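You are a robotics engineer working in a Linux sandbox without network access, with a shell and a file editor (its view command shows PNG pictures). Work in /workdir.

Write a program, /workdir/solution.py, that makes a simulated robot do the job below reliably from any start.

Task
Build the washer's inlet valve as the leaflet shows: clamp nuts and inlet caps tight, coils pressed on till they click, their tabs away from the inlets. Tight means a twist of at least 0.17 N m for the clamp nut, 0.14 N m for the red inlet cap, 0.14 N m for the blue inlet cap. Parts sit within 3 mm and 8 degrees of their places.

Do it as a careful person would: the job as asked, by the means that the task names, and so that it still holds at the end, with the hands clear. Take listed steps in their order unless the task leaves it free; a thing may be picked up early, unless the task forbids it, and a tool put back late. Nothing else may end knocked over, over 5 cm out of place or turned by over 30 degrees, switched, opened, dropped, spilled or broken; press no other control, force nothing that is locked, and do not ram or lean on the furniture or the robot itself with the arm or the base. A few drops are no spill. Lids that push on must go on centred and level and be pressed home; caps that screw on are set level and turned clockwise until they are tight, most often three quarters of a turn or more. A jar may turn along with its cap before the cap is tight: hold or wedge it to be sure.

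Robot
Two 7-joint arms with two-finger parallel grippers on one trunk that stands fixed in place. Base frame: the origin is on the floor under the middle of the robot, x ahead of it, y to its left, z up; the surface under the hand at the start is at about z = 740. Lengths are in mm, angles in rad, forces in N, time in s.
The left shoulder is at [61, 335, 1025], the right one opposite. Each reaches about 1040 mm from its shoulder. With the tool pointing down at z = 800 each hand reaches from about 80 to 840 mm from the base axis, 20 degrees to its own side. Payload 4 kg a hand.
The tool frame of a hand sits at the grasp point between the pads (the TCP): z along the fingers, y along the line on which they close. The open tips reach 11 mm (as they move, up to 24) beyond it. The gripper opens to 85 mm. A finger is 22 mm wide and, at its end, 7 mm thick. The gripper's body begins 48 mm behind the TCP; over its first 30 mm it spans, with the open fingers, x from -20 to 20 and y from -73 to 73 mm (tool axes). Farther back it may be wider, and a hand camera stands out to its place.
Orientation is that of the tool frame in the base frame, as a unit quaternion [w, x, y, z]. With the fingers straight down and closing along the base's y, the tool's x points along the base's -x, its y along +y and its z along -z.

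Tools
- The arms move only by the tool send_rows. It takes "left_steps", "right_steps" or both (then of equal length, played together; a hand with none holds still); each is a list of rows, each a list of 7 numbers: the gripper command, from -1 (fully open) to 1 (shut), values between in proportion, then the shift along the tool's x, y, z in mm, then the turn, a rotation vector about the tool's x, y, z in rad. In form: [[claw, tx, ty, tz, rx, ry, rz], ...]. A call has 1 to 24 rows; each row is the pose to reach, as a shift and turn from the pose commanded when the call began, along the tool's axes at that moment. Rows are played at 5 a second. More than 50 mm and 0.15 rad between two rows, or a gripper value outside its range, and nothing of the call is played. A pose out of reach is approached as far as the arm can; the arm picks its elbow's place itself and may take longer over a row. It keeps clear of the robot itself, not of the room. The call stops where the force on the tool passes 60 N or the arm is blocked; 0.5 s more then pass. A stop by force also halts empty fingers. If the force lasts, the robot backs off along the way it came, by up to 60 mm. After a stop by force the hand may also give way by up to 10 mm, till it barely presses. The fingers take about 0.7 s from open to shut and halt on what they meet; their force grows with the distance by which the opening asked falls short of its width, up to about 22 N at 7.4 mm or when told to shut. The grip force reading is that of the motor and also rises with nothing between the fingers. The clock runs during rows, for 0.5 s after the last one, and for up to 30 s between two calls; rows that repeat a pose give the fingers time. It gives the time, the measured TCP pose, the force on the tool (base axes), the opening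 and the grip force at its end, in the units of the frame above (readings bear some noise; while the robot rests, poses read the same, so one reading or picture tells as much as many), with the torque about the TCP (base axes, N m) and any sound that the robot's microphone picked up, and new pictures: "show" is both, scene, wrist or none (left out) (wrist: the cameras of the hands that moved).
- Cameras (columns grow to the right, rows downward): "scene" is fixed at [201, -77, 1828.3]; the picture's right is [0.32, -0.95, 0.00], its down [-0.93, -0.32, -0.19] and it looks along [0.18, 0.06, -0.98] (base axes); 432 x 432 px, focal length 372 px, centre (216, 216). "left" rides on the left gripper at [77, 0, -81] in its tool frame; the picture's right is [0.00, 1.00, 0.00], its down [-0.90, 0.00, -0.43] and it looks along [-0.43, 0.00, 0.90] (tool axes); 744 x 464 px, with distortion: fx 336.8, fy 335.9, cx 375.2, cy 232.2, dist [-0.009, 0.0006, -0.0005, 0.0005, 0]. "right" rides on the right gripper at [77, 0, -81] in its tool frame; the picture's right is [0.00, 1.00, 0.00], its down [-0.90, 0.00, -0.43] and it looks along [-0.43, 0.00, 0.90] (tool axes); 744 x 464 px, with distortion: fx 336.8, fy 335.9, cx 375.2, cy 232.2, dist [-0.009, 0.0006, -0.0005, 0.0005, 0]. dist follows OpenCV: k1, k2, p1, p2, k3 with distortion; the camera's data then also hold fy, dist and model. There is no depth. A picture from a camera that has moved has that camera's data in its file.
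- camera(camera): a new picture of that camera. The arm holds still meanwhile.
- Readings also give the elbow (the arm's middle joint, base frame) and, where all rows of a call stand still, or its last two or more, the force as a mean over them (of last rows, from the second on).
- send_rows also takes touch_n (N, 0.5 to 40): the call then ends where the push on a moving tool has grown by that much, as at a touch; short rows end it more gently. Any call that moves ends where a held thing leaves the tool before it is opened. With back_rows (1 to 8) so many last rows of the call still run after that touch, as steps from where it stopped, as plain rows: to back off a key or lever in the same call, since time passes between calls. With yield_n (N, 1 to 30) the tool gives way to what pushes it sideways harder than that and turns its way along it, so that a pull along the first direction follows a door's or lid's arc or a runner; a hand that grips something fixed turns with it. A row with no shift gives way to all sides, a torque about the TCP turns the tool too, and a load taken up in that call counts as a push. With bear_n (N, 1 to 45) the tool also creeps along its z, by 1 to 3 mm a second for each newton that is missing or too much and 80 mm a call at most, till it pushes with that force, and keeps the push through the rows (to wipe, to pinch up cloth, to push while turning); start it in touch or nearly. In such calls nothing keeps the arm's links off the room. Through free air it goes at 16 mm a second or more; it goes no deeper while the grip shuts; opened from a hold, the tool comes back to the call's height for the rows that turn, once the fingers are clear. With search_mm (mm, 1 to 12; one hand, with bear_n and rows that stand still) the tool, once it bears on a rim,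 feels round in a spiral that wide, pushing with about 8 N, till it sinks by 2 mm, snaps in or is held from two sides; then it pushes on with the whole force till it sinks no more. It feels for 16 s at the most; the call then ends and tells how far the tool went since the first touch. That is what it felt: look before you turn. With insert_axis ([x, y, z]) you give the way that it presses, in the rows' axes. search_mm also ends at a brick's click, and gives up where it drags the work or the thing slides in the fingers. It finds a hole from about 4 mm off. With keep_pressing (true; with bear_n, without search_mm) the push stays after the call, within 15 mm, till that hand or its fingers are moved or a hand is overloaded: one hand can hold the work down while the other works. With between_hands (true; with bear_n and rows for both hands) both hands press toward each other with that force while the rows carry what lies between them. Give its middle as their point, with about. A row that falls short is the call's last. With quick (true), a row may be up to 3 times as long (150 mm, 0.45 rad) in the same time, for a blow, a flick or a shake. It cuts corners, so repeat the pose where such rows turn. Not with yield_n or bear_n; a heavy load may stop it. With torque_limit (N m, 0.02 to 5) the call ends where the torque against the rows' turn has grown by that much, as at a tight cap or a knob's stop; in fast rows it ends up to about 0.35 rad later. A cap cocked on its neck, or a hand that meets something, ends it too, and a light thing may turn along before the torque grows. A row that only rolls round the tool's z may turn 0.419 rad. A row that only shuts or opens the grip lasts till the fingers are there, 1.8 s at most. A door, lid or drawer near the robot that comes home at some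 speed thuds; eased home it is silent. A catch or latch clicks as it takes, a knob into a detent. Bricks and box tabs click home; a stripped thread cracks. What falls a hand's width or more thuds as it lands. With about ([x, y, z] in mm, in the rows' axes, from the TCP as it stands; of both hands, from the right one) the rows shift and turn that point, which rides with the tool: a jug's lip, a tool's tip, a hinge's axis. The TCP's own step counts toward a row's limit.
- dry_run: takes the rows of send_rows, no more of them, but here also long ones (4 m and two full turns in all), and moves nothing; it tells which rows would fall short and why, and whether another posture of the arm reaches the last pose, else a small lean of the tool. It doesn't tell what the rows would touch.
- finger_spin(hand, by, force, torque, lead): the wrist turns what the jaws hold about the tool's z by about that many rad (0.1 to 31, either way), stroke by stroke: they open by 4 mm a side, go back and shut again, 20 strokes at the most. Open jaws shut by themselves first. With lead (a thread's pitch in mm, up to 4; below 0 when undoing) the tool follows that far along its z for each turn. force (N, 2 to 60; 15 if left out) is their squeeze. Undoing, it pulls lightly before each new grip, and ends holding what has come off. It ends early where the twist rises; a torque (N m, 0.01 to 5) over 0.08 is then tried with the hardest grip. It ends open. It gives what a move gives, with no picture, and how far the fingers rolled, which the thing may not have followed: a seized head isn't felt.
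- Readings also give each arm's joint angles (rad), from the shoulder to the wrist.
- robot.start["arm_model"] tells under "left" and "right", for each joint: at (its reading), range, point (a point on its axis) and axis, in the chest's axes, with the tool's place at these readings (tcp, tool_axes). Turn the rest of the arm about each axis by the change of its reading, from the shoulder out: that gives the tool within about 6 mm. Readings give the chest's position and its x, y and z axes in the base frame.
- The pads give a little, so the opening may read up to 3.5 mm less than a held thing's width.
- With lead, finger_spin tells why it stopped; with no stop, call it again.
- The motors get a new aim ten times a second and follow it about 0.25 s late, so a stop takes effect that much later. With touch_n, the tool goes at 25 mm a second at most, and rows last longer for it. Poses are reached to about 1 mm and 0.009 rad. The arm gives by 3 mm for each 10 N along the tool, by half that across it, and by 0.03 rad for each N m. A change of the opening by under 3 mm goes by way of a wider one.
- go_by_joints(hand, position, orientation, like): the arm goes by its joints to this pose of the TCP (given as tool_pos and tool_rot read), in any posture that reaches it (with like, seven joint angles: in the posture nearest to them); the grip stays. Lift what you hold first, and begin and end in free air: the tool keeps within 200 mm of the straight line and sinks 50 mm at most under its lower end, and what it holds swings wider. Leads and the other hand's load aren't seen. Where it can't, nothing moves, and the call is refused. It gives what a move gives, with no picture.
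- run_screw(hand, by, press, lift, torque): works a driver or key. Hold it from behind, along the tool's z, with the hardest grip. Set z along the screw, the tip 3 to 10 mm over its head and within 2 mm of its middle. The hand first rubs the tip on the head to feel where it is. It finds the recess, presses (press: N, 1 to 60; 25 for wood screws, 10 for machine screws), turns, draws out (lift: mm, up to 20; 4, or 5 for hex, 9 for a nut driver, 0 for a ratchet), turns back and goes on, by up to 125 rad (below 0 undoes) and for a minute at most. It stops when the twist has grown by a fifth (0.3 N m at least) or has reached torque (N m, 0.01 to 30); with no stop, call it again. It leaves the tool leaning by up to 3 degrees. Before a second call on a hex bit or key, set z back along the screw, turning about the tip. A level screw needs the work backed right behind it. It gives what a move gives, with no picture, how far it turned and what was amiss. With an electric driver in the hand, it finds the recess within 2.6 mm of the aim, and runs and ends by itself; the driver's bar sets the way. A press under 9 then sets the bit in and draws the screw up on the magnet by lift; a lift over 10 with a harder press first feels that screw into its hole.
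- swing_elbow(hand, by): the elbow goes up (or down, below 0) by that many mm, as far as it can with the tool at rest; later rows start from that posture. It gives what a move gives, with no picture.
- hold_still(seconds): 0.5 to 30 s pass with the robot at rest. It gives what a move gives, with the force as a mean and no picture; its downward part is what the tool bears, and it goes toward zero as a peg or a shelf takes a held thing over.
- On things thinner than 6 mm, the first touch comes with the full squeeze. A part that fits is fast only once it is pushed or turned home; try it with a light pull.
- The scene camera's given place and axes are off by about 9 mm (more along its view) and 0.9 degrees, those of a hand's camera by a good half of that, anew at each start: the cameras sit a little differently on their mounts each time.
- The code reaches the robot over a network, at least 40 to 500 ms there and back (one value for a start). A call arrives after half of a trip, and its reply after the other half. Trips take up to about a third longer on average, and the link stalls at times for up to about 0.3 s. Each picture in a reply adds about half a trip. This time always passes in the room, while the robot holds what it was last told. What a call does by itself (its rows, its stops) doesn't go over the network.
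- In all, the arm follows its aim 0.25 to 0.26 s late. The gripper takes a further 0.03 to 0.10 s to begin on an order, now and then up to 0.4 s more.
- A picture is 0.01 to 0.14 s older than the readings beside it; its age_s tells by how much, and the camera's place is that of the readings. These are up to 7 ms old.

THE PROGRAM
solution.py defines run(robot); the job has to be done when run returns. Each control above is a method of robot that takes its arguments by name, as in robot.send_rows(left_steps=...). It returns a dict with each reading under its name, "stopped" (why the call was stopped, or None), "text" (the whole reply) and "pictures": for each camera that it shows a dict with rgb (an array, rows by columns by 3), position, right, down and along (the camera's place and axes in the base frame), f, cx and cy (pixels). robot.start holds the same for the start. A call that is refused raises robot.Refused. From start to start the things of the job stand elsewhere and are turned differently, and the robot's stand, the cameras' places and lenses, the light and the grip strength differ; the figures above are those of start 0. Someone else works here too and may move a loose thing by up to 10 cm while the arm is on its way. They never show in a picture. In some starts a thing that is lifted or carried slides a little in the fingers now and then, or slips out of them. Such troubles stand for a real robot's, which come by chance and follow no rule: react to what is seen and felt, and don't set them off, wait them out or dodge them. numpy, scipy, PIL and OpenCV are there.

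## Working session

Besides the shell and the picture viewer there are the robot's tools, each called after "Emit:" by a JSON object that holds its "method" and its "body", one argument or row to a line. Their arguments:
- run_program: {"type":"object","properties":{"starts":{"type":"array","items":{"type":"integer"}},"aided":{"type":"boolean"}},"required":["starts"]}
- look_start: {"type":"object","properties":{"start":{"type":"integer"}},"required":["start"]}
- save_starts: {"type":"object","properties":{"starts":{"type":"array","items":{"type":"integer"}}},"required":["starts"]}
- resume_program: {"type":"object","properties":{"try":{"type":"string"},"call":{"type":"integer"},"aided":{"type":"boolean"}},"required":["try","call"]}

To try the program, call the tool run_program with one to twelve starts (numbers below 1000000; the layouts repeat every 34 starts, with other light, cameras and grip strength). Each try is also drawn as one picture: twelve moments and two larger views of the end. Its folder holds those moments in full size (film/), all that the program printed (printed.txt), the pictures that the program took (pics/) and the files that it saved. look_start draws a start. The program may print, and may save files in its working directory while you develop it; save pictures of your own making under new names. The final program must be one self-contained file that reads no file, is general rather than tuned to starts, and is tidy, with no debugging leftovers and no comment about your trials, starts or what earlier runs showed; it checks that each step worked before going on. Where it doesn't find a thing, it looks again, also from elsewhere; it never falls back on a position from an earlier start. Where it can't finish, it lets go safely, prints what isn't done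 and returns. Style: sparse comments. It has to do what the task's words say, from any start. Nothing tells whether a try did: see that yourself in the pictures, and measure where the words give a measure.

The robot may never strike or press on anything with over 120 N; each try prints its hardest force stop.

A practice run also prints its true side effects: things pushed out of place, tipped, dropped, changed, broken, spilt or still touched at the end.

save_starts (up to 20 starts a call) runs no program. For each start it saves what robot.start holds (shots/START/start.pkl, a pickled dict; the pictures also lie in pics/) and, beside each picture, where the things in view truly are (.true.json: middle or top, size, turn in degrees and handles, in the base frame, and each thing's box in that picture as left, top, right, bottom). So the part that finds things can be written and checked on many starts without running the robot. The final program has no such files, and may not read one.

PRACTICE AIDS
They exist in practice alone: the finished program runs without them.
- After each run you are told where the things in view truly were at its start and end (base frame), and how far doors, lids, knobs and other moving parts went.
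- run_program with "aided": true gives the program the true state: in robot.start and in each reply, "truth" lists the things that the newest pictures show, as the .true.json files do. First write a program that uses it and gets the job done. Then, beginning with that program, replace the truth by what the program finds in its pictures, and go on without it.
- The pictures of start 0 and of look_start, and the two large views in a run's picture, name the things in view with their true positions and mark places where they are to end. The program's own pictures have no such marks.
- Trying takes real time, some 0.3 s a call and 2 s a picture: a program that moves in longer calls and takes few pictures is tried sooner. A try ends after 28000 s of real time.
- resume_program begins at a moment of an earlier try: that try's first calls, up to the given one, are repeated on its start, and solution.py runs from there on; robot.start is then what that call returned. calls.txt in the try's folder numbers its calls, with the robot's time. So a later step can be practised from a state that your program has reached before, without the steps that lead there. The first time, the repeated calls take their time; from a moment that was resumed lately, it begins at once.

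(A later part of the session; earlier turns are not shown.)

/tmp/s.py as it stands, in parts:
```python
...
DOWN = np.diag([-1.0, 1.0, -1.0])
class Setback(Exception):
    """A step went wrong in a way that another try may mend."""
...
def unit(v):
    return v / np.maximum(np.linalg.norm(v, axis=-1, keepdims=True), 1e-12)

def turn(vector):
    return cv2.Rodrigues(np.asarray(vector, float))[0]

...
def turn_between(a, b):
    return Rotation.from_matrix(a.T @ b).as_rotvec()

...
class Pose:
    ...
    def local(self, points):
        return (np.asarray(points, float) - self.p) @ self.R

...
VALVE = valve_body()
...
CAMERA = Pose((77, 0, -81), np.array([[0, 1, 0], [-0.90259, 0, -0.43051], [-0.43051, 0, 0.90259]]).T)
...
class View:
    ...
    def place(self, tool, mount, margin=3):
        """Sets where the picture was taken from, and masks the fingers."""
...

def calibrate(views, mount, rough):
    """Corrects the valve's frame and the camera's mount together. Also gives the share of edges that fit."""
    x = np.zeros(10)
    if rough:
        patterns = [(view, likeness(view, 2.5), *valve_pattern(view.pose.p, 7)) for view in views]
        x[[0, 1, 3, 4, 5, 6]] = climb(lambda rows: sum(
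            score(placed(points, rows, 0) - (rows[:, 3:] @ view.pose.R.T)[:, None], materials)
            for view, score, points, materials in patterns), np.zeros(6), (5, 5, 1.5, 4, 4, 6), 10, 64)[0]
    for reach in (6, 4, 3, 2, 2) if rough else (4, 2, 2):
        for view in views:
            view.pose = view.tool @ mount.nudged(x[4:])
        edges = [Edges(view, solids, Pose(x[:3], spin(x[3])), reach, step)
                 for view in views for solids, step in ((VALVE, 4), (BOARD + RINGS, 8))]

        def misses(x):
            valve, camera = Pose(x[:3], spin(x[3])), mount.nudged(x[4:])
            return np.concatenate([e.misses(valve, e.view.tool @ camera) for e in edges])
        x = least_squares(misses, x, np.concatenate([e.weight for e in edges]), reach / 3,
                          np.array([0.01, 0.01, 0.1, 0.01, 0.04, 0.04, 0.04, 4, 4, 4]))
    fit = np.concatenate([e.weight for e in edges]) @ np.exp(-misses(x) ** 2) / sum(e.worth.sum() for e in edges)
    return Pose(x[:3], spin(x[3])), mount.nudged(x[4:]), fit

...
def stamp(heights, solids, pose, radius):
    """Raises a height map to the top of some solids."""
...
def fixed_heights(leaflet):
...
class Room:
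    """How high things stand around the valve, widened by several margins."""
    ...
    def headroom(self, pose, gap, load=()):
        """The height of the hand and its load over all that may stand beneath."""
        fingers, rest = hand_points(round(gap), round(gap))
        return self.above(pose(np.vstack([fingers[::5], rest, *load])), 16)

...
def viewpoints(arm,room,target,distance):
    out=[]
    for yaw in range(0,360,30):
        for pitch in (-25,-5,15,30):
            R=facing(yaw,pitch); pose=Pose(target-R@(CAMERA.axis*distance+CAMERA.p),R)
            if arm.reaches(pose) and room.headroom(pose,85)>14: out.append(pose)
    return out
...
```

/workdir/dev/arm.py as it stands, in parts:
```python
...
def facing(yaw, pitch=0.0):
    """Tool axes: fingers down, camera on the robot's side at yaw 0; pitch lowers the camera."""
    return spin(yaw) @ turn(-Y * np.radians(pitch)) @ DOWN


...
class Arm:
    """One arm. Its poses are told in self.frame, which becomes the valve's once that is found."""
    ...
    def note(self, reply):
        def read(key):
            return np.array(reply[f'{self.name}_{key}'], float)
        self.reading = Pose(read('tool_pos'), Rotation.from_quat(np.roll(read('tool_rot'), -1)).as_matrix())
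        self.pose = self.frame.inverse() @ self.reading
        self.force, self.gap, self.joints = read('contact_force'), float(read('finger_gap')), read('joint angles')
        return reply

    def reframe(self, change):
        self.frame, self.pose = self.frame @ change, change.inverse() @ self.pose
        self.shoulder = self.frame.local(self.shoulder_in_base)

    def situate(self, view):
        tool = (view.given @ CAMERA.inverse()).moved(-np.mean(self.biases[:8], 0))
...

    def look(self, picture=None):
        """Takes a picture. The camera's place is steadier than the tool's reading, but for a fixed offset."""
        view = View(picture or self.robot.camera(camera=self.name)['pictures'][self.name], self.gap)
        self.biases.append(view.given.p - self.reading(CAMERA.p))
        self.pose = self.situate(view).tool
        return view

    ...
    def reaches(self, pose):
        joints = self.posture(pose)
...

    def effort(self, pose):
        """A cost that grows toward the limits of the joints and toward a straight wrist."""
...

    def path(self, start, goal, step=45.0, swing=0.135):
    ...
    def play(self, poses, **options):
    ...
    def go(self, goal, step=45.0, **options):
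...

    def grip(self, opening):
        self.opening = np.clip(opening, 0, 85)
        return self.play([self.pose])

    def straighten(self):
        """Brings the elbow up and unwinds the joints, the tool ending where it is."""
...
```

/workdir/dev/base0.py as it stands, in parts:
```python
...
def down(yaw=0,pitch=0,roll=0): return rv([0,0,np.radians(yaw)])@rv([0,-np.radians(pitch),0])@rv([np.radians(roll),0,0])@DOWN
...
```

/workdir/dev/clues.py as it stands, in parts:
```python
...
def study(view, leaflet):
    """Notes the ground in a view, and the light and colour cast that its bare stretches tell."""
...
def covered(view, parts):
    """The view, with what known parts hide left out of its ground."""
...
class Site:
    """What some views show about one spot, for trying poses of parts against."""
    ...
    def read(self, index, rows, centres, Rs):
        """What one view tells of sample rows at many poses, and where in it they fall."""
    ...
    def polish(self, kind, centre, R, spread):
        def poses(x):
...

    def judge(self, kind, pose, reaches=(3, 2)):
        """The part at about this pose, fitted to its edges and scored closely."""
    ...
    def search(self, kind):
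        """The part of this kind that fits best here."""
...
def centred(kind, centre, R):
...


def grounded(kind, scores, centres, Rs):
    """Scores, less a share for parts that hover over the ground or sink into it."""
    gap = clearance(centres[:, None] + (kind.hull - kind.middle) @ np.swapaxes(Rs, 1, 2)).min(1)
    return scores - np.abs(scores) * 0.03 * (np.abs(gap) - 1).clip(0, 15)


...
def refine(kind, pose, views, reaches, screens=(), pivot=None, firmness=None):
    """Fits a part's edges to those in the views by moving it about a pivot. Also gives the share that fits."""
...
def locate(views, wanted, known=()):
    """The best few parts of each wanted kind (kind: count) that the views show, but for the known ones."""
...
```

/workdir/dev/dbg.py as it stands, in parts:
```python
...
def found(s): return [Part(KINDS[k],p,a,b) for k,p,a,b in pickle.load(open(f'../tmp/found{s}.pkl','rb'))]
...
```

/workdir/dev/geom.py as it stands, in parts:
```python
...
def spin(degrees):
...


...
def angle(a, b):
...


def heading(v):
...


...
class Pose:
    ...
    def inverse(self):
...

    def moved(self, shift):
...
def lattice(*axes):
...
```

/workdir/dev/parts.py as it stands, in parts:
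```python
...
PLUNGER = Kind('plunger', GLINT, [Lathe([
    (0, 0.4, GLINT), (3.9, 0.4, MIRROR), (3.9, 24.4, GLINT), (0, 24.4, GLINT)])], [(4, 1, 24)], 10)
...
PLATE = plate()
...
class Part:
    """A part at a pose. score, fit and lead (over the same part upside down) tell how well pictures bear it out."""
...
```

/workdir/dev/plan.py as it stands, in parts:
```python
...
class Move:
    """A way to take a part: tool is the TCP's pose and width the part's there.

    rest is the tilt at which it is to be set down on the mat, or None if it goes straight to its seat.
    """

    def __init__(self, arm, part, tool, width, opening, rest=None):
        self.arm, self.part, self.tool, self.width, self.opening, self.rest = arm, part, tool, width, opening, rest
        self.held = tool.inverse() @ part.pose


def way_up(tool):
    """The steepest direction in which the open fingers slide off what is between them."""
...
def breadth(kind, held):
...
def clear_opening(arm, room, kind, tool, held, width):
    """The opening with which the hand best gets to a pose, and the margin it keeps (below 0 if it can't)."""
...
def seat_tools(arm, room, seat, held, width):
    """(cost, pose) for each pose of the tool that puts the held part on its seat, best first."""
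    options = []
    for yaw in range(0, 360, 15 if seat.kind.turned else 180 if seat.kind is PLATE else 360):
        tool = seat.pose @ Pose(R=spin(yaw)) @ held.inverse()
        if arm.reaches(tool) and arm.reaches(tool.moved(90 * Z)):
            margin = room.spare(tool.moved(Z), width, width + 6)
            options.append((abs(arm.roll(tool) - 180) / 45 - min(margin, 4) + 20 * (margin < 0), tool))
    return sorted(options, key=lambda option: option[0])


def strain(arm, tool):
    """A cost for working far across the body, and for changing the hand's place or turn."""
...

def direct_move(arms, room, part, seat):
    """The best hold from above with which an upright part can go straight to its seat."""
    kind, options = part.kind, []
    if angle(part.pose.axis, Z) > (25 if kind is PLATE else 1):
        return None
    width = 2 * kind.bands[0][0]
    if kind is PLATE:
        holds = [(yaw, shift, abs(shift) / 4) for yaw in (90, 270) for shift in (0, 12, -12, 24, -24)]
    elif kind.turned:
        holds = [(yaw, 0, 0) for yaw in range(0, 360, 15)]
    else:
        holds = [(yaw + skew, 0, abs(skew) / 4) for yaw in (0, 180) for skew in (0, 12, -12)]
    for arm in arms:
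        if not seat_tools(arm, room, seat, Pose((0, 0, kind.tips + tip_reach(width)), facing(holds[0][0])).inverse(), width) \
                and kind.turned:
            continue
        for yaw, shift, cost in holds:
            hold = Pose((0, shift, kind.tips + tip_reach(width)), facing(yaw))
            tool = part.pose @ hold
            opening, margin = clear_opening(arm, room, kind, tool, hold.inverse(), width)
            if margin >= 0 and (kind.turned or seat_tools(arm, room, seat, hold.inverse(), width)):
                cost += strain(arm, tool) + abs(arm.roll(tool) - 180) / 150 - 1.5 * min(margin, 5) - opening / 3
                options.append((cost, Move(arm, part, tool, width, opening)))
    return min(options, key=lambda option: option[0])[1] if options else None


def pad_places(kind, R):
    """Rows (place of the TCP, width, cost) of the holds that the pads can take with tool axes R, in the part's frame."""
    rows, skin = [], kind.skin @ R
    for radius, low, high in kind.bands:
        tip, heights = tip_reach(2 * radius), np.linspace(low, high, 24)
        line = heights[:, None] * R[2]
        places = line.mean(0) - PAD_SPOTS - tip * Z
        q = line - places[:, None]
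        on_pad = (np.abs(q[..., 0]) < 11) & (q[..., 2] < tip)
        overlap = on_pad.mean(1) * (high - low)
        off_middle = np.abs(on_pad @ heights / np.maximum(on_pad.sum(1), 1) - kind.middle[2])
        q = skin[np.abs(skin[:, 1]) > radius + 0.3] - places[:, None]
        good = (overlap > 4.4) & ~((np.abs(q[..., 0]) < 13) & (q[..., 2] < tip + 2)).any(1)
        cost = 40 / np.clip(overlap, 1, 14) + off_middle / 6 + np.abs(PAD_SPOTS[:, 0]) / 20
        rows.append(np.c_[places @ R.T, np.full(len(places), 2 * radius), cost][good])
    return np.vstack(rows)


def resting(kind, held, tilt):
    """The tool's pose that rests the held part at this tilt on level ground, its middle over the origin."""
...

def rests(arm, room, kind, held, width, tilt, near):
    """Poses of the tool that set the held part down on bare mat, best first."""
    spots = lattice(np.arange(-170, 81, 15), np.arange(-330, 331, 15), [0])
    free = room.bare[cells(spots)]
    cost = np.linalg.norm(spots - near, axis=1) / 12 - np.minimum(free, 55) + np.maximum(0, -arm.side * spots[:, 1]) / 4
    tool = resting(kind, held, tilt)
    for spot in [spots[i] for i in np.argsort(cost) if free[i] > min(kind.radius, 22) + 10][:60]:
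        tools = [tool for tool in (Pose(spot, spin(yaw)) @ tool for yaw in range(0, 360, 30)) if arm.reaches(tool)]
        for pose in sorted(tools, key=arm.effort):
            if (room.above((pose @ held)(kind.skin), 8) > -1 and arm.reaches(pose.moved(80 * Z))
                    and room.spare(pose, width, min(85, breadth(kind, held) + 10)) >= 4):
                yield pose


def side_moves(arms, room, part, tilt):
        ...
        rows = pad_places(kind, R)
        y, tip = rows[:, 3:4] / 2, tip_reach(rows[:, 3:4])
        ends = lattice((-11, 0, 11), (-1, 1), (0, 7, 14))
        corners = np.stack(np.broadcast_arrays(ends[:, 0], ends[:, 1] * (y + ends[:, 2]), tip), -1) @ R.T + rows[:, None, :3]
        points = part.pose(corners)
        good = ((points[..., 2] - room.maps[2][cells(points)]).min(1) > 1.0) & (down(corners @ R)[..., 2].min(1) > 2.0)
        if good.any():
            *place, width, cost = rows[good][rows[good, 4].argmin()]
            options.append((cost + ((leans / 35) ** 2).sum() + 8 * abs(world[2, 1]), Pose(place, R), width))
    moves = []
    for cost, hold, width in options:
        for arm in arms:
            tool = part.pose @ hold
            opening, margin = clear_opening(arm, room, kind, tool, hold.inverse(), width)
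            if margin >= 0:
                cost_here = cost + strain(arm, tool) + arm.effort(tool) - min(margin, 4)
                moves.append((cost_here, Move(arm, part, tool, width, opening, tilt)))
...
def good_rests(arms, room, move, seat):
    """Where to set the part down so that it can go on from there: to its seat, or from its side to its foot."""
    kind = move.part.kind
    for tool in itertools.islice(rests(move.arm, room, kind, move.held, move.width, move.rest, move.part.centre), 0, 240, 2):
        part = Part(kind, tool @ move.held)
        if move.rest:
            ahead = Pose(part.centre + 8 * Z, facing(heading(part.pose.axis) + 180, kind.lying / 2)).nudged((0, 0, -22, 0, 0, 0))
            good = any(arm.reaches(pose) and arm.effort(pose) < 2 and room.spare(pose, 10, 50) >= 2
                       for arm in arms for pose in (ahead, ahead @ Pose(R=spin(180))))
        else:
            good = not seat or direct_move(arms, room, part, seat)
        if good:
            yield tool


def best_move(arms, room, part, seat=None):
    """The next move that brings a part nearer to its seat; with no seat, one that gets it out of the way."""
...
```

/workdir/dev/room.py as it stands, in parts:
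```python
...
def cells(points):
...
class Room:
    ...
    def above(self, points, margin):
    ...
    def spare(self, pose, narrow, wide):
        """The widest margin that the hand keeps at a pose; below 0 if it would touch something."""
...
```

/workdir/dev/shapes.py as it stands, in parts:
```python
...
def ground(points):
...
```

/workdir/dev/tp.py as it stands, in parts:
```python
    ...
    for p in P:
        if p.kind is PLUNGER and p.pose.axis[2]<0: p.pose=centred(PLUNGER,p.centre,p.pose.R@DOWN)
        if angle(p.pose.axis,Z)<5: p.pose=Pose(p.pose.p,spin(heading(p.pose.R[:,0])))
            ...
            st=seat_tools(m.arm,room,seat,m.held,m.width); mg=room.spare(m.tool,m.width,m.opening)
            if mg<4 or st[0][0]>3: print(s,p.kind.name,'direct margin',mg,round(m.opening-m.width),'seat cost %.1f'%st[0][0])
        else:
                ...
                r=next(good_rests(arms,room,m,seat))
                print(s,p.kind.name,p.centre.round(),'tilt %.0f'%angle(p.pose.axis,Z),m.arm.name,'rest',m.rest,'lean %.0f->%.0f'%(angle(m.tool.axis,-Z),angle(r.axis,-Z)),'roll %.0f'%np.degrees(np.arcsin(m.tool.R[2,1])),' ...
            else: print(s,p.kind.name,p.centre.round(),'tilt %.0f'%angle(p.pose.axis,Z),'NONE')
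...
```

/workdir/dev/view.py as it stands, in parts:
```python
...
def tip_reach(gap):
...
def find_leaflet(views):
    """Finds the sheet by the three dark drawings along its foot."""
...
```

```bash
cd /workdir/dev && python3 - <<'EOF'
s=open('plan.py').read()
i=s.index('def direct_move('); j=s.index('def pad_places(')
s=s[:i]+'''def top_holds(kind):
    """(cost, pose of the tool in the part's frame) for each hold from above, best first."""
    radius, _, top = kind.bands[0]
    if kind is PLATE:
        holds = [(yaw, shift, abs(shift) / 4) for yaw in (90, 270) for shift in (0, 12, -12, 24, -24)]
    elif kind.turned:
        holds = [(yaw, 0, 0) for yaw in range(0, 360, 15)]
    else:
        holds = [(yaw + skew, 0, abs(skew) / 4) for yaw in (0, 180) for skew in (0, 12, -12)]
    return [(cost + rise, Pose((0, shift, kind.tips + rise + tip_reach(2 * radius)), facing(yaw)))
            for rise in (0, 2.5, 5) if kind.tips + rise < top - 4.5 for yaw, shift, cost in holds]


def takers(arms, room, seat):
    """The arms that can put a part on this seat."""
    holds = top_holds(seat.kind)
    return [arm for arm in arms if seat_tools(arm, room, seat, holds[0][1].inverse(), 0)
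            or seat_tools(arm, room, seat, Pose(R=spin(180)) @ holds[0][1].inverse(), 0)]


def direct_move(arms, room, part, seat):
    """The best hold from above with which an upright part can go straight to its seat."""
    kind, width, options = part.kind, 2 * part.kind.bands[0][0], []
    for arm in takers(arms, room, seat) if angle(part.pose.axis, Z) < (25 if kind is PLATE else 1) else ():
        for cost, hold in top_holds(kind):
            tool = part.pose @ hold
            if arm.reaches(tool):
                options.append((cost + strain(arm, tool) + arm.effort(tool), arm, tool, hold.inverse()))
    best, move = np.inf, None
    for cost, arm, tool, held in sorted(options, key=lambda option: option[0]):
        if cost < best:
            opening, margin = clear_opening(arm, room, kind, tool, held, width)
            cost += 1.5 * max(0, 5 - margin) + (breadth(kind, held) + 14 - opening) / 3
            if margin >= 0 and cost < best and (kind.turned or seat_tools(arm, room, seat, held, width)):
                best, move = cost, Move(arm, part, tool, width, opening)
    return move


'''+s[j:]
s=s.replace('''def rests(arm, room, kind, held, width, tilt, near):
    """Poses of the tool that set the held part down on bare mat, best first."""
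    spots = lattice(np.arange(-170, 81, 15), np.arange(-330, 331, 15), [0])
    free = room.bare[cells(spots)]
    cost = np.linalg.norm(spots - near, axis=1) / 12 - np.minimum(free, 55) + np.maximum(0, -arm.side * spots[:, 1]) / 4
    tool = resting(kind, held, tilt)
    for spot in [spots[i] for i in np.argsort(cost) if free[i] > min(kind.radius, 22) + 10][:60]:
        tools = [tool for tool in (Pose(spot, spin(yaw)) @ tool for yaw in range(0, 360, 30)) if arm.reaches(tool)]
        for pose in sorted(tools, key=arm.effort):
            if (room.above((pose @ held)(kind.skin), 8) > -1 and arm.reaches(pose.moved(80 * Z))
                    and room.spare(pose, width, min(85, breadth(kind, held) + 10)) >= 4):
                yield pose
''','''def rests(room, move, takers):
    """Poses of the tool that set the held part down on bare mat within reach of a taker, best first."""
    arm, kind, held = move.arm, move.part.kind, move.held
    spots = lattice(np.arange(-170, 81, 15), np.arange(-330, 331, 15), [0])
    free = room.bare[cells(spots)]
    span = np.min([np.linalg.norm((spots - taker.shoulder)[:, :2], axis=1) for taker in takers], 0)
    cost = np.linalg.norm(spots - move.part.centre, axis=1) / 12 - np.minimum(free, 55) + (span - 600).clip(0) / 3
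    tool = resting(kind, held, move.rest or 0)
    for spot in [spots[i] for i in np.argsort(cost) if free[i] > min(kind.radius, 22) + 10 and span[i] < 690][:80]:
        tools = [pose for pose in (Pose(spot, spin(yaw)) @ tool for yaw in range(0, 360, 30)) if arm.reaches(pose)]
        for pose in sorted(tools, key=arm.effort):
            if (room.above((pose @ held)(kind.skin), 8) > -1 and arm.reaches(pose.moved(80 * Z))
                    and room.spare(pose, move.width, min(85, breadth(kind, held) + 10)) >= 4):
                yield pose
''')
s=s.replace('''    for tool in itertools.islice(rests(move.arm, room, kind, move.held, move.width, move.rest, move.part.centre), 0, 240, 2):''',
'''    for tool in itertools.islice(rests(room, move, seat and not move.rest and takers(arms, room, seat) or arms), 120):''')
s=s.replace('''            options.append((cost + ((leans / 35) ** 2).sum() + 8 * abs(world[2, 1]), Pose(place, R), width))''',
'''            cost += ((leans / 35) ** 2).sum() + 8 * abs(world[2, 1]) + down(kind.middle @ R)[2] / 3
            options.append((cost, Pose(place, R), width))''')
open('plan.py','w').write(s)
s=open('clues.py').read()
s=s.replace('''def grounded(''','''def settled(part):
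    """The part, stood exactly upright if it is nearly so and has nothing to lean on."""
    kind, R = part.kind, part.pose.R
    if kind is PLUNGER and R[2, 2] < 0:
        R = R @ DOWN
    tilt, levels = angle(R[:, 2], Z), ground(part.pose(kind.hull))
    if tilt < (12 if np.ptp(levels) == 0 else 4):
        R = spin(heading(R[:, 0]))
    part.pose = centred(kind, part.centre, R)
    if R[2, 2] > 0.9999 and abs(part.pose.p[2] - ground(part.pose.p)) < 3:
        part.pose.p[2] = ground(part.pose.p) - kind.hull[:, 2].min()
    part.centre = part.pose(kind.middle)
    return part


def grounded(''')
open('clues.py','w').write(s)
s=open('tp.py').read()
i=s.index("        if p.kind is PLUNGER and"); j=s.index("    done=[]")
s=s[:i]+"        settled(p)\n"+s[j:]
s=s.replace("if mg<4 or st[0][0]>3","if mg<2 or st[0][0]>5")
open('tp.py','w').write(s)
EOF
python3 tp.py 19 1 2 4 6 8 28 7 16 17 2>&1 | sed 's/  */ /g; s/\. / /g; s/\.\]/]/g' | grep -v 'lean [0-9]->[2-5][0-9] ' | head -c 5000; python3 -c "
from dbg import *
print(TV[16],TV.min(0),TV.max(0))
for p in found(16):
    if np.linalg.norm(p.centre-[-30,374,0])<80: print(p.kind.name,p.centre,angle(p.pose.axis,Z))"
```

```text
19 diaphragm [-17 362 -0] tilt 87 left rest 90 lean 3->0 roll -0 w 23.8 eff 0.1 0.0 [ 25 279 12] res 90 0.5s
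19 plunger [142 44 -0] tilt 0 left rest 0 lean 8->8 roll 0 w 8.0 eff 0.3 0.1 [ 40 180 -0] res 0 0.9s
19 plunger guide [-95 408 0] tilt 106 left rest 0 lean 54->52 roll -0 w 13.0 eff 0.9 0.5 [-110 285 0] res 0 0.5s
19 clamp nut [ -0 -199 10] tilt 0 right rest 0 lean 8->8 roll 0 w 24.8 eff 0.2 0.0 [-125 -120 0] res 0 1.1s
19 green coil [-213 -132 8] tilt 35 right rest 0 lean 26->38 roll -24 w 30.0 eff 1.1 0.4 [-125 -135 0] res 0 0.6s
19 filter screen [-220 60 -1] tilt 78 right rest 0 lean 18->60 roll 0 w 6.8 eff 0.6 1.1 [-125 60 0] res 0 0.3s
1 diaphragm [112 140 -0] tilt 57 left rest 0 lean 12->45 roll -0 w 23.8 eff 0.1 0.6 [ 40 180 0] res 0 0.3s
1 plunger [-5 45 15] tilt 87 NONE
2 clamp nut [ 66 -220 10] tilt 0 right rest 0 lean 0->0 roll 0 w 24.8 eff 0.3 0.0 [-125 -75 0] res 0 1.0s
2 clamp nut [ 128 -175 -2] tilt 0 right rest 0 lean 15->15 roll 0 w 24.8 eff 0.0 0.2 [-125 -75 0] res 0 1.0s
2 red coil [ 139 -271 1] tilt 0 right rest 0 lean 15->15 roll 0 w 30.0 eff 0.0 0.1 [-125 -75 0] res 0 0.5s
2 green coil [ 60 -381 1] tilt 0 right rest 0 lean 0->0 roll 0 w 30.0 eff 0.0 0.0 [-140 -210 0] res 0 0.7s
2 blue coil [ -5 -245 13] tilt 0 right rest 0 lean 0->0 roll 0 w 30.0 eff 0.0 0.0 [-125 -75 0] res 0 0.7s
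2 red inlet cap [ -25 -393 6] tilt 90 right rest 0 lean 30->60 roll 0 w 34.4 eff 0.6 0.9 [-125 -165 0] res 0 0.3s
4 clamp nut [ 74 -388 -1] tilt 178 right rest 90 lean 53->38 roll 2 w 24.8 eff 1.1 0.2 [ -57 -290 12] res 90 0.6s
4 green coil [130 -46 3] tilt 92 right rest 90 lean 2->0 roll -0 w 30.0 eff 0.0 0.6 [ 34 169 15] res 90 0.4s
6 blue inlet cap [ 146 -163 5] tilt 91 right rest 90 lean 1->0 roll -0 w 34.4 eff 0.0 0.0 [ 40 -164 17] res 90 0.6s
8 blue inlet cap [-120 -391 6] tilt 90 right rest 0 lean 38->52 roll 0 w 34.4 eff 0.6 0.8 [-125 -285 0] res 0 0.4s
28 plunger guide [160 148 0] tilt 106 left rest 107 lean 14->13 roll 0 w 13.0 eff 0.1 0.2 [ 40 159 19] res 107 0.9s
28 clamp nut [-149 -374 -2] tilt 0 right rest 0 lean 0->0 roll 0 w 24.8 eff 0.3 0.0 [-125 -45 0] res 0 1.4s
7 diaphragm [112 -32 0] tilt 51 left rest 0 lean 9->60 roll -0 w 23.8 eff 0.1 1.4 [ 10 -180 0] res 0 0.3s
7 plunger guide [159 137 -0] tilt 107 left rest 107 lean 5->6 roll -0 w 13.0 eff 0.1 0.1 [ 40 159 19] res 107 0.7s
7 red coil [ 147 -223 1] tilt 0 right rest 0 lean 8->8 roll 0 w 30.0 eff 0.0 0.0 [-110 -150 0] res 0 0.9s
16 plunger [146 310 -0] tilt 0 left rest 0 lean 8->8 roll 0 w 8.0 eff 0.1 0.0 [ 25 285 -0] res 0 0.8s
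16 plunger [-30 374 -0] tilt 0 left rest 0 lean 0->0 roll 0 w 8.0 eff 0.0 0.0 [-140 165 -0] res 0 1.0s
16 plunger guide [-157 303 22] tilt 0 left rest 0 lean 0->0 roll 0 w 13.0 eff 0.0 0.0 [-140 165 0] res 0 1.4s
16 clamp nut [ -73 -196 10] tilt 0 right rest 0 lean 0->0 roll 0 w 24.8 eff 0.0 0.0 [-125 -75 0] res 0 1.4s
16 red coil [-162 -378 1] tilt 0 right rest 0 lean 0->0 roll 0 w 30.0 eff 0.0 0.0 [-140 -90 0] res 0 0.7s
16 green coil [ 92 -383 3] tilt 90 right rest 90 lean 0->0 roll -0 w 30.0 eff 0.0 0.0 [ 23 -285 15] res 90 0.5s
16 blue coil [140 32 3] tilt 86 left rest 90 lean 12->8 roll -0 w 30.0 eff 1.1 0.1 [ 10 197 15] res 90 0.4s
17 clamp nut [ 11 -325 10] tilt 0 right rest 0 lean 0->0 roll 0 w 24.8 eff 0.0 0.0 [-125 -165 0] res 0 1.2s
17 green coil [-198 -365 7] tilt 35 right rest 0 lean 28->7 roll -17 w 30.0 eff 0.8 0.2 [-125 -240 0] res 0 0.7s
[636.  10.] [436. -90.] [636. 110.]
plunger [-30.02 374.43  -0.2 ] 178.9602289834838
```

```bash
cd /workdir/dev && python3 - <<'EOF'
s=open('plan.py').read()
s=s.replace('tool.moved(90 * Z)','tool.moved(60 * Z)')
s=s.replace('''def pad_places(''','''def viewpoints(arm, room, target, distances):
    """Poses from which the arm's camera looks straight at a spot."""
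    poses = [Pose(target, facing(yaw, pitch)) @ Pose(-CAMERA.p - distance * CAMERA.axis)
             for distance in distances for yaw in range(0, 360, 30) for pitch in (-25, -5, 15, 28)]
    return [pose for pose in poses if arm.reaches(pose) and arm.effort(pose) < 4 and room.headroom(pose, 85) > 14]


def pad_places(''')
open('plan.py','w').write(s)
s=open('arm.py').read()
s=s.replace('''    def grip(self''','''    def settle(self, goal):
        for _ in range(3):
            if np.linalg.norm(goal.p - self.pose.p) > 0.3 or np.linalg.norm(turn_between(goal.R, self.pose.R)) > 0.005:
                self.go(goal, 10, touch_n=6)

    def grip(self''')
open('arm.py','w').write(s)
EOF
cat > log.py <<'EOF'
import pickle, time, resource, os  #LOG
np.set_printoptions(precision=1, suppress=True, linewidth=200)  #LOG
class Spy:  #LOG
    truth, calls, clock, last = [], 0, 0, None  #LOG
    def __init__(self, robot): self.r = robot  #LOG
    def __getattr__(self, name):  #LOG
        a = getattr(self.r, name)  #LOG
        if name in ('start', 'Refused'): return a  #LOG
        def call(**k):  #LOG
            Spy.calls += 1; r = a(**k); Spy.truth = r.get('truth') or Spy.truth; Spy.clock = r.get('time', Spy.clock); Spy.last = r  #LOG
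            if r.get('stopped') and 'by as much as was asked' not in r['stopped'] or r.get('heard'): log('   !', name, r.get('stopped'), r.get('heard'))  #LOG
            return r  #LOG
        return call  #LOG
def log(*a):  #LOG
    with open('log.txt', 'a') as f: print('%d %.0f' % (Spy.calls, Spy.clock), ' '.join(' '.join('%.2f' % x if isinstance(x, float) else str(x) for x in a).split()), file=f)  #LOG
def tell(part):  #LOG
    return '%s %s tilt %.0f sc %.0f fit %.2f lead %.0f' % (part.kind.name, part.centre, angle(part.pose.axis, Z), part.score, part.fit, part.lead)  #LOG
def true(arm, kind, pose):  #LOG
    c = pose(kind.middle + (6 * X if kind in COILS else 0)); ts = [t for t in Spy.truth if t['name'].split()[-1] == kind.name.split()[-1]]  #LOG
    if not ts: return ''  #LOG
    t = min(ts, key=lambda t: np.linalg.norm(arm.frame.local(t['centre']) - c))  #LOG
    return 'TRUE-est %s tilt %s' % (arm.frame.local(t['centre']) - c, t['tilt'])  #LOG
def dump(tag, views=(), **k):  #LOG
    pack = lambda x: (x.p, x.R) if isinstance(x, Pose) else KINDS.index(x) if isinstance(x, Kind) else (KINDS.index(x.kind), x.pose.p, x.pose.R) if isinstance(x, Part) else [pack(y) for y in x] if isinstance(x, list) else x  #LOG
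    V = [dict(png=cv2.imencode('.png', v.rgb)[1], f=v.f, c=v.c, gap=v.gap, tool=pack(v.tool), mount=pack(v.tool.inverse() @ v.pose)) for v in views]  #LOG
    with open('dump.pkl', 'ab') as f: pickle.dump(dict(tag=tag, call=Spy.calls, views=V, truth=Spy.truth, **{a: pack(b) for a, b in k.items()}), f)  #LOG
EOF
cat > job.py <<'EOF'
from plan import *  #DEV


# ---------------------------------------------------------------- the work place

MAT_HEIGHT = 752.0


class Bench:
    """The two arms, what they know of the table, and how they get about and look at it."""

    def __init__(self, robot):
        self.robot, self.arms = robot, [Arm(robot, name) for name in ('left', 'right')]
        self.loose, self.fitted, self.surveys = [], [], 0
        self.leaflet, self.fixed = None, fixed_heights(None)

    def others(self, part=None):
        return [other for other in self.loose + self.fitted if other is not part]

    def room(self, without=None):
        heights = self.fixed.copy()
        for part in self.others(without):
            stamp(heights, part.kind.solids, part.pose, part.kind.radius + part.kind.middle[2] + 2)
        return Room(heights)

    def park(self, arm):
        goal = Pose(arm.frame.local([340, arm.side * 470, 1060]), facing(arm.side * 90))
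        if np.linalg.norm(arm.pose.p - goal.p) > 25:
            route = self.room().route(arm, goal)
            if not route:
                arm.go(arm.pose.moved(Z * max(0, 200 - arm.pose.p[2])), 20)
            arm.play(route or arm.path(arm.pose, goal))
        arm.straighten()

    def travel(self, arm, goals, load=()):
        """Takes an arm to the first of some poses that it finds a way to, and gives that one."""
        self.park(self.arms[arm is self.arms[0]])
        room = self.room()
        for goal in itertools.islice(goals, 12):
            route = room.route(arm, goal, load)
            if route:
                stop = arm.play(route)['stopped']
                if stop or np.linalg.norm(arm.pose.p - goal.p) > 20:
                    raise Setback(stop or 'the arm fell short')
                return goal
        raise Setback('the arm found no way there')

    def look_from(self, arm, goals):
        self.travel(arm, goals)
        return study(arm.look(), self.leaflet)

    def find_valve(self):
        """Finds the valve roughly and parks the arms. Gives each arm's last wide view."""
        views = [arm.look(self.robot.start['pictures'][arm.name]) for arm in self.arms]
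        for x, y, pitch in ((440, 170, 5), (520, 230, 0), (400, 130, 12), (None,) * 3):
            frame, score = find_valve(views, MAT_HEIGHT)
            log('valve', frame.p, score)  #LOG
            if score > 0.25:
                break
            if x is None:
                raise Setback('the valve is not to be seen')
            for arm in self.arms:
                arm.go(Pose((x, arm.side * y, 1060), facing(0, pitch)))
            views = [arm.look() for arm in self.arms]
        for arm in self.arms:
            arm.reframe(frame)
            arm.go(Pose(arm.frame.local([340, arm.side * 470, 1060]), facing(arm.side * 90)))
            arm.straighten()
        return views

    def calibrate(self, arm):
        """Looks at the valve from four sides, to learn where exactly it stands and how the camera sits."""
        views = []
        for distance in (215, 245, 200):
            poses = viewpoints(arm, self.room(), 25 * Z, [distance])
            for roll, pitch in ((50, -5), (130, 15), (220, -5), (300, 15)):
                self.travel(arm, sorted(poses, key=lambda pose: abs(arm.roll(pose) - roll) + abs(
                    np.degrees(np.arcsin(-pose.R[2, 0])) - pitch)))
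                views.append(arm.look())
            change, mount, fit = calibrate([arm.situate(view) for view in views], arm.mount, True)
            log('calibrate', arm.name, change.p, CAMERA.local(mount.p), fit)  #LOG
            if fit > 0.45:
                arm.reframe(change)
                arm.mount = mount
                return
        raise Setback('the valve does not look as it should')

    def get_bearings(self):
        views = self.find_valve()
        for arm in self.arms:
            self.calibrate(arm)
        for x in (-140, -60, -190, None):
            leaflet, score = find_leaflet([arm.situate(view) for arm, view in zip(self.arms, views)])
            log('leaflet', leaflet.p, heading(leaflet.R[:, 0]), score)  #LOG
            if score > 0.35 or x is None:
                break
            views = []
            for arm in self.arms:
                self.travel(arm, [Pose((x, arm.side * 110, z), facing(0, 8)) for z in (260, 200)])
                views.append(arm.look())
        self.leaflet, self.fixed = leaflet, fixed_heights(leaflet if score > 0.3 else None)

    def survey(self):
        """Looks over the whole table for the parts that are still loose."""
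        views, shift = [], self.surveys * 47 % 105
        for arm in self.arms[::-1]:
            arm.opening, room, seen = 85, self.room(), []
            for k in range(12):
                x, y = (60, -150, -45)[(k + self.surveys) % 3] - shift / 3, arm.side * (40 * k - 25)
                poses = [Pose((x - back, y, 225 + rise), facing(arm.side * 90, pitch)) @ Pose(-CAMERA.p)
                         for back in (0, 40, -40, 90) for rise in (0, 50) for pitch in (-15, 0, 15)]
                try:
                    self.travel(arm, (pose for pose in poses if arm.reaches(pose) and room.headroom(pose, 85) > 14))
                    seen.append(arm.look())
                except Setback:
                    continue
            views += [study(view, self.leaflet) for view in seen]
        self.surveys += 1
        wanted = {kind: sum(seat.kind is kind for seat in SEATS[len(self.fitted):]) for kind in KINDS}
        self.loose = [settled(part) for part in locate(views, wanted, self.fitted)]
        log('survey', len(views), len(self.loose), 'of', sum(wanted.values()), 'MB', resource.getrusage(0).ru_maxrss // 1000)  #LOG
        dump('survey', views, loose=self.loose, fitted=self.fitted, leaflet=self.leaflet)  #LOG

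    def nearest_arm(self, spot):
        return min(self.arms, key=lambda arm: np.linalg.norm(spot - arm.shoulder))

    def side_view(self, arm, spot, eyes, distances=(175, 205)):
        """A close view of a spot from a side that none of the given eyes has."""
        def cost(pose):
            eye = pose(CAMERA.p) - spot
            apart = min([angle(eye, other - spot) for other in eyes] + [50])
            return (abs(angle(eye, Z) - 40) / 10 - apart / 5 + np.linalg.norm(eye) / 30 + arm.effort(pose)
                    + abs(arm.roll(pose) - arm.roll(arm.pose)) / 90)
        return self.look_from(arm, sorted(viewpoints(arm, self.room(), spot, distances), key=cost))

    def measure(self, part, views):
        """Replaces a loose part by what close views show of it; None if the last of them shows it gone."""
        kind, views = part.kind, [covered(view, self.others(part)) for view in views]
        size = (150, 208) if kind is PLATE else ()
        site, last = Site(views, part.centre, *size), Site(views[-1:], part.centre, *size)
        if not last.views:
            return None
        if kind is PLATE:
            found = site.judge(kind, centred(kind, *site.polish(kind, part.centre, part.pose.R, (1, 1, 1, 0.4, 2, 0.4))[1:]))
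        else:
            found = site.search(kind)
        still = last.judge(kind, found.pose, ()).fit
        log('measure', tell(found), 'last', still, 'shift', found.centre - part.centre, true(self.arms[0], kind, found.pose))  #LOG
        dump('measure', views, part=part, found=found, others=self.others(part), leaflet=self.leaflet)  #LOG
        if min(found.fit, 1.5 * still) < (0.1 if kind is PLUNGER else 0.2):
            return None
        self.loose[self.loose.index(part)] = settled(found)
        return found

    def seek(self, kind, spot):
        """Looks around a spot for a part that has gone astray."""
        arm, views = self.nearest_arm(spot), []
        arm.opening = 85
        for _ in range(3):
            views.append(self.side_view(arm, spot, [view.pose.p for view in views], (250, 290)))
        found = [settled(part) for part in locate(views, {kind: 1}, self.others())]
        log('seek', *map(tell, found))  #LOG
        dump('seek', views, kind=kind, others=self.others(), leaflet=self.leaflet)  #LOG
        self.loose += found


# ---------------------------------------------------------------- the job

def squared(kind, held):
    """A part's pose in the hand as the closed pads force it."""
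    a = held.R[:, 0] if kind is PLATE else held.axis
    b = np.sign(a[1]) * Y if kind is PLATE else unit(a * [1, 0, 1])
    return centred(kind, held(kind.middle) * [1, 0, 1], turn(np.cross(a, b)) @ held.R)


class Job(Bench):
    def __init__(self, robot):
        super().__init__(robot)
        self.holding, self.astray = None, None

    def hover(self, move):
        room = self.room()
        poses = [move.tool.moved(height * way_up(move.tool)) for height in range(55, 140, 8)]
        return next((pose for pose in poses if room.headroom(pose, move.opening) > 14), poses[-1])

    def approach(self, part, seat):
        """Looks at a part from several sides, ending over it. Gives the move that takes it."""
        views, arm = [], None
        for _ in range(5):
            move = best_move(self.arms, self.room(part), part, seat)
            if not move and views:
                return None
            hover = move and self.hover(move)
            if move and move.arm is arm and np.linalg.norm(hover.p - arm.pose.p) < 15 and np.linalg.norm(
                    turn_between(hover.R, arm.pose.R)) < 0.3:
                return move
            arm = move.arm if move else self.nearest_arm(part.centre)
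            arm.opening = 85
            sure = move and angle(part.pose.axis, Z) < 1 and (part.lead > 25 or part.kind in (PLATE, PLUNGER))
            while len(views) < (1 if sure else 2):
                eyes = [view.pose.p for view in views] + ([hover(CAMERA.p)] if move else [])
                views.append(self.side_view(arm, part.centre, eyes, (250, 280) if part.kind is PLATE else (175, 205)))
            if move:
                arm.opening = move.opening
                views.append(self.look_from(arm, [hover]))
            found = self.measure(part, views)
            if not found:
                self.lose(part, 'is no longer where it was seen')
            part = found
        raise Setback(f'no steady view of the {part.kind.name}')

    def lose(self, part, why):
        self.loose, self.holding, self.astray = [other for other in self.loose if other is not part], None, part
        raise Setback(f'the {part.kind.name} {why}')

    def grasp(self, move):
        arm, part, up = move.arm, move.part, way_up(move.tool)
        arm.opening = move.opening
        arm.go(self.hover(move), 10)
        for height, step in ((28, 5), (0, 3)):
            if arm.go(move.tool.moved(height * up), step, touch_n=4)['stopped']:
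                if np.linalg.norm(arm.pose.p - move.tool.p) > 1.5:
                    self.lose(part, 'is not clear for the fingers')
                arm.go(arm.pose.moved(up))
        arm.grip(0)
        log('grasp', arm.name, 'gap', arm.gap, 'of', move.width, 'err', arm.pose.p - move.tool.p, 'lean %.0f' % angle(arm.pose.axis, -Z), 'F', arm.force, 'rest', move.rest)  #LOG
        if abs(arm.gap - move.width) > 3.5:
            arm.grip(move.opening)
            self.lose(part, 'was not caught as meant')
        move.held = squared(part.kind, arm.pose.inverse() @ part.pose)
        self.loose.remove(part)
        self.holding = move
        arm.go(arm.pose.moved(24 * up), 6)
        self.check_hold(move)

    def check_hold(self, move):
        if move.arm.gap < move.width - 3.5:
            self.lose(Part(move.part.kind, move.arm.pose @ move.held), 'slipped out of the fingers')

    def carry(self, move, goals):
        """Takes the held part to one of some poses, and looks there how it sits in the fingers."""
        arm, kind = move.arm, move.part.kind
        goal = self.travel(arm, goals, [move.held(kind.skin[::3])])
        self.check_hold(move)
        view = arm.look()
        pivot = view.tool @ Pose(move.held(kind.middle))
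        pose, share = refine(kind, view.tool @ move.held, [view], (6, 4, 2), pivot=pivot, firmness=(1, 1e6, 3, 1e6, 0.3, 1e6))
        held = view.tool.inverse() @ pose
        log('held', kind.name, 'share', share, 'shift', held(kind.middle) - move.held(kind.middle), np.degrees(turn_between(move.held.R, held.R)), 'gap', arm.gap, true(arm, kind, pose))  #LOG
        dump('held', [view], kind=kind, held=move.held, frame=arm.frame, fitted=self.fitted)  #LOG
        if share > 0.3:
            move.held = held
        return goal

    def lower(self, move, tool, entry):
        """Lowers the held part toward a pose of the tool till it touches. Gives the height that is left."""
        arm = move.arm
        arm.settle(Pose((*tool.p[:2], arm.pose.p[2]), tool.R))
        if not arm.go(tool.moved((entry + 4) * Z), 4, touch_n=3)['stopped']:
            arm.settle(tool.moved((entry + 4) * Z))
            arm.go(tool.moved(-4 * Z), 1.5, touch_n=3)
        self.check_hold(move)
        return arm.pose.p[2] - tool.p[2]

    def press(self, move, tool, force, **options):
        reply = move.arm.play([move.arm.pose] * 6, bear_n=force, **options)
        log('press', force, options, move.arm.pose.p - tool.p, 'F', move.arm.force, reply.get('heard'))  #LOG
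        return move.arm.pose.p[2] - tool.p[2], reply

    def let_go(self, arm, opening):
        if arm.force[2] > 2:
            arm.go(arm.pose.moved(0.3 * (arm.force[2] - 1) * Z))
        if opening > arm.gap + 2:
            arm.grip(opening)
        self.holding = None
        arm.go(arm.pose.moved(60 * way_up(arm.pose)), 6)

    def set_down(self, move, seat):
        """Puts the held part on a free spot of the mat."""
        arm, kind = move.arm, move.part.kind
        move.rest = move.rest or 0
        over = self.carry(move, (tool.moved(62 * Z) for tool in good_rests(self.arms, self.room(), move, seat)))
        tool = resting(kind, move.held, move.rest)
        tool = Pose(over(move.held(kind.middle)) * [1, 1, 0], spin(heading(over.R[:, 1]) - 90)) @ tool
        left = self.lower(move, tool, 4)
        log('set down', kind.name, 'left', left, (arm.pose @ move.held).p)  #LOG
        if left > 6:
            raise Setback('something is in the way on the mat')
        self.loose.append(settled(Part(kind, arm.pose @ move.held)))
        self.let_go(arm, breadth(kind, move.held) + 9)
        return self.loose[-1]

    def insert(self, move, seat):
        """Brings the held part home on its seat."""
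        arm, kind, room = move.arm, seat.kind, self.room()
        aim = seat.pose.moved(THREADS[kind][1] * Z) if kind in THREADS else seat.pose
        entry = max(0, -room.above(aim(kind.skin), 4))
        rise = max(entry + 14, 14 - room.above(aim(kind.skin), 16))
        goals = [tool.moved(aim.p - seat.pose.p + rise * Z) for _, tool in seat_tools(arm, room, seat, move.held, move.width)]
        for _ in range(3):
            goals = [self.carry(move, goals)]
            yaw = heading((arm.pose @ move.held).R[:, 0])
            yaw = yaw if kind.turned else 180 * round(yaw / 180) if kind is PLATE else 0
            tool = aim @ Pose(R=spin(yaw)) @ move.held.inverse()
            left = self.lower(move, tool, entry)
            log('touch', kind.name, arm.pose.p - tool.p, 'entry', entry, 'F', arm.force)  #LOG
            left, reply = self.press(move, tool, 5)
            snapped = 'snap' in str(reply.get('heard'))
            if left > 1.5 and not (kind in COILS and left < 8):
                left, reply = self.press(move, tool, 6, search_mm=2.5)
                snapped |= 'snap' in str(reply.get('heard'))
            for force in (9, 14, 22) if kind in COILS and left < 8 else ():
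                if not snapped:
                    left, reply = self.press(move, tool, force)
                    snapped = 'snap' in str(reply.get('heard'))
            self.check_hold(move)
            if left < 2.6:
                return tool
            arm.go(arm.pose.moved((rise - left) * Z), 3)
        raise Setback(f'the {kind.name} does not go home')

    def screw(self, move):
        """Turns the held nut or cap till it is tight."""
        arm, (lead, height, torque) = move.arm, THREADS[move.part.kind]
        start = arm.pose.p[2]
        for _ in range(8):
            reply = arm.note(self.robot.finger_spin(hand=arm.name, by=25, force=15, torque=torque, lead=lead))
            arm.opening, self.holding = arm.gap, None
            log('spin', arm.pose.p[2] - start, reply.get('fingers rolled'), reply.get('strokes'), arm.gap, arm.force)  #LOG
            if reply['stopped']:
                break

    def verify(self, arm, seat):
        """Looks whether the part sits at its place."""
        kind, view = seat.kind, arm.look()
        screens = [(VALVE, Pose())] + [(part.kind.solids, part.pose) for part in self.fitted]
        pose, share = refine(kind, seat.pose, [view], (5, 3, 2), screens, firmness=(1, 1, 1e3, 30, 30, 1e6 if kind.turned else 0.1))
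        log('verify', kind.name, 'share', share, pose.p - seat.pose.p, np.degrees(turn_between(seat.pose.R, pose.R)), true(arm, kind, seat.pose))  #LOG
        dump('verify', [view], seat=seat, frame=arm.frame, fitted=self.fitted)  #LOG

    def choose(self, seat):
        """The loose part that is to go on a seat."""
        if self.astray:
            part, self.astray = self.astray, None
            self.seek(part.kind, part.centre * [1, 1, 0])
        if not any(part.kind is seat.kind for part in self.loose):
            self.survey()
        parts = [part for part in self.loose if part.kind is seat.kind]
        if not parts:
            raise Setback(f'no {seat.kind.name} is to be seen')
        return min(parts, key=lambda part: np.linalg.norm(part.centre - seat.centre) - 1000 * min(part.fit, 0.2))

    def fit(self, seat):
        part = self.choose(seat)
        for _ in range(5):
            move = self.approach(part, seat)
            if not move:
                raise Setback(f'no hold on the {seat.kind.name}')
            self.grasp(move)
            if move.rest is None:
                break
            part = self.set_down(move, seat)
        else:
            raise Setback(f'the {seat.kind.name} does not stay on its foot')
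        self.insert(move, seat)
        if seat.kind in THREADS:
            self.screw(move)
        self.let_go(move.arm, move.width + 7)
        self.verify(move.arm, seat)
        self.fitted.append(seat)

    def recover(self):
        """Frees the hands after a setback."""
        move = self.holding
        if move and move.arm.gap < move.width - 3.5:
            self.holding, self.astray = None, Part(move.part.kind, move.arm.pose @ move.held)
        for arm in self.arms:
            if arm.pose.p[2] < 130:
                arm.go(arm.pose.moved(way_up(arm.pose) * min(60, 130 - arm.pose.p[2])), 8)
        if self.holding:
            self.set_down(move, None)

    def build(self):
        self.get_bearings()
        self.survey()
        for seat in SEATS:
            log('== seat', len(self.fitted), seat.kind.name)  #LOG
            for attempt in range(7):
                try:
                    if attempt:
                        self.recover()
                    self.fit(seat)
                    break
                except (Setback, self.robot.Refused) as trouble:
                    log('SETBACK', trouble)  #LOG
                    print(f'{seat.kind.name}: {trouble}')
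            else:
                return


def run(robot):
    robot = Spy(robot)  #LOG
    job = Job(robot)
    job.build()
    for arm in job.arms:
        job.park(arm)
    left = [seat.kind.name for seat in SEATS[len(job.fitted):]]
    print('Not fitted: ' + ', '.join(left) if left else 'The valve is built.')
    log('end', time.process_time(), 'MB', resource.getrusage(0).ru_maxrss // 1000)  #LOG
EOF
cat > build.sh <<'EOF'
#!/bin/bash
# ./build.sh [final]
cd /workdir/dev; pat='#DEV'; [ "$1" = final ] && pat='#DEV\|#LOG'
for f in geom shapes view parts clues arm room plan log job; do grep -v "$pat" $f.py; echo; done | cat -s > /tmp/s.py
python3 - <<'P'
import re
s=open('/tmp/s.py').read()
s=re.sub(r'\n+(?=(def |class |@functools|# -----))',lambda m:'\n\n\n',s)
s=re.sub(r'(@functools[^\n]*)\n\n\n',r'\1\n',s)
s=re.sub(r'(# -----[^\n]*)\n\n\n',r'\1\n\n',s)
open('/workdir/solution.py','w').write(s.rstrip()+'\n')
P
cd /workdir; python3 -c "import solution" && wc -l solution.py
EOF
./build.sh
```

```text
1769 solution.py
```

```bash
cd /workdir && wc -l solution.py dev/job.py dev/plan.py && python3 -c "import solution" && tail -12 solution.py
```

```text
  1769 solution.py
   409 dev/job.py
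   199 dev/plan.py
  2377 total
                return


def run(robot):
    robot = Spy(robot)  #LOG
    job = Job(robot)
    job.build()
    for arm in job.arms:
        job.park(arm)
    left = [seat.kind.name for seat in SEATS[len(job.fitted):]]
    print('Not fitted: ' + ', '.join(left) if left else 'The valve is built.')
    log('end', time.process_time(), 'MB', resource.getrusage(0).ru_maxrss // 1000)  #LOG
```

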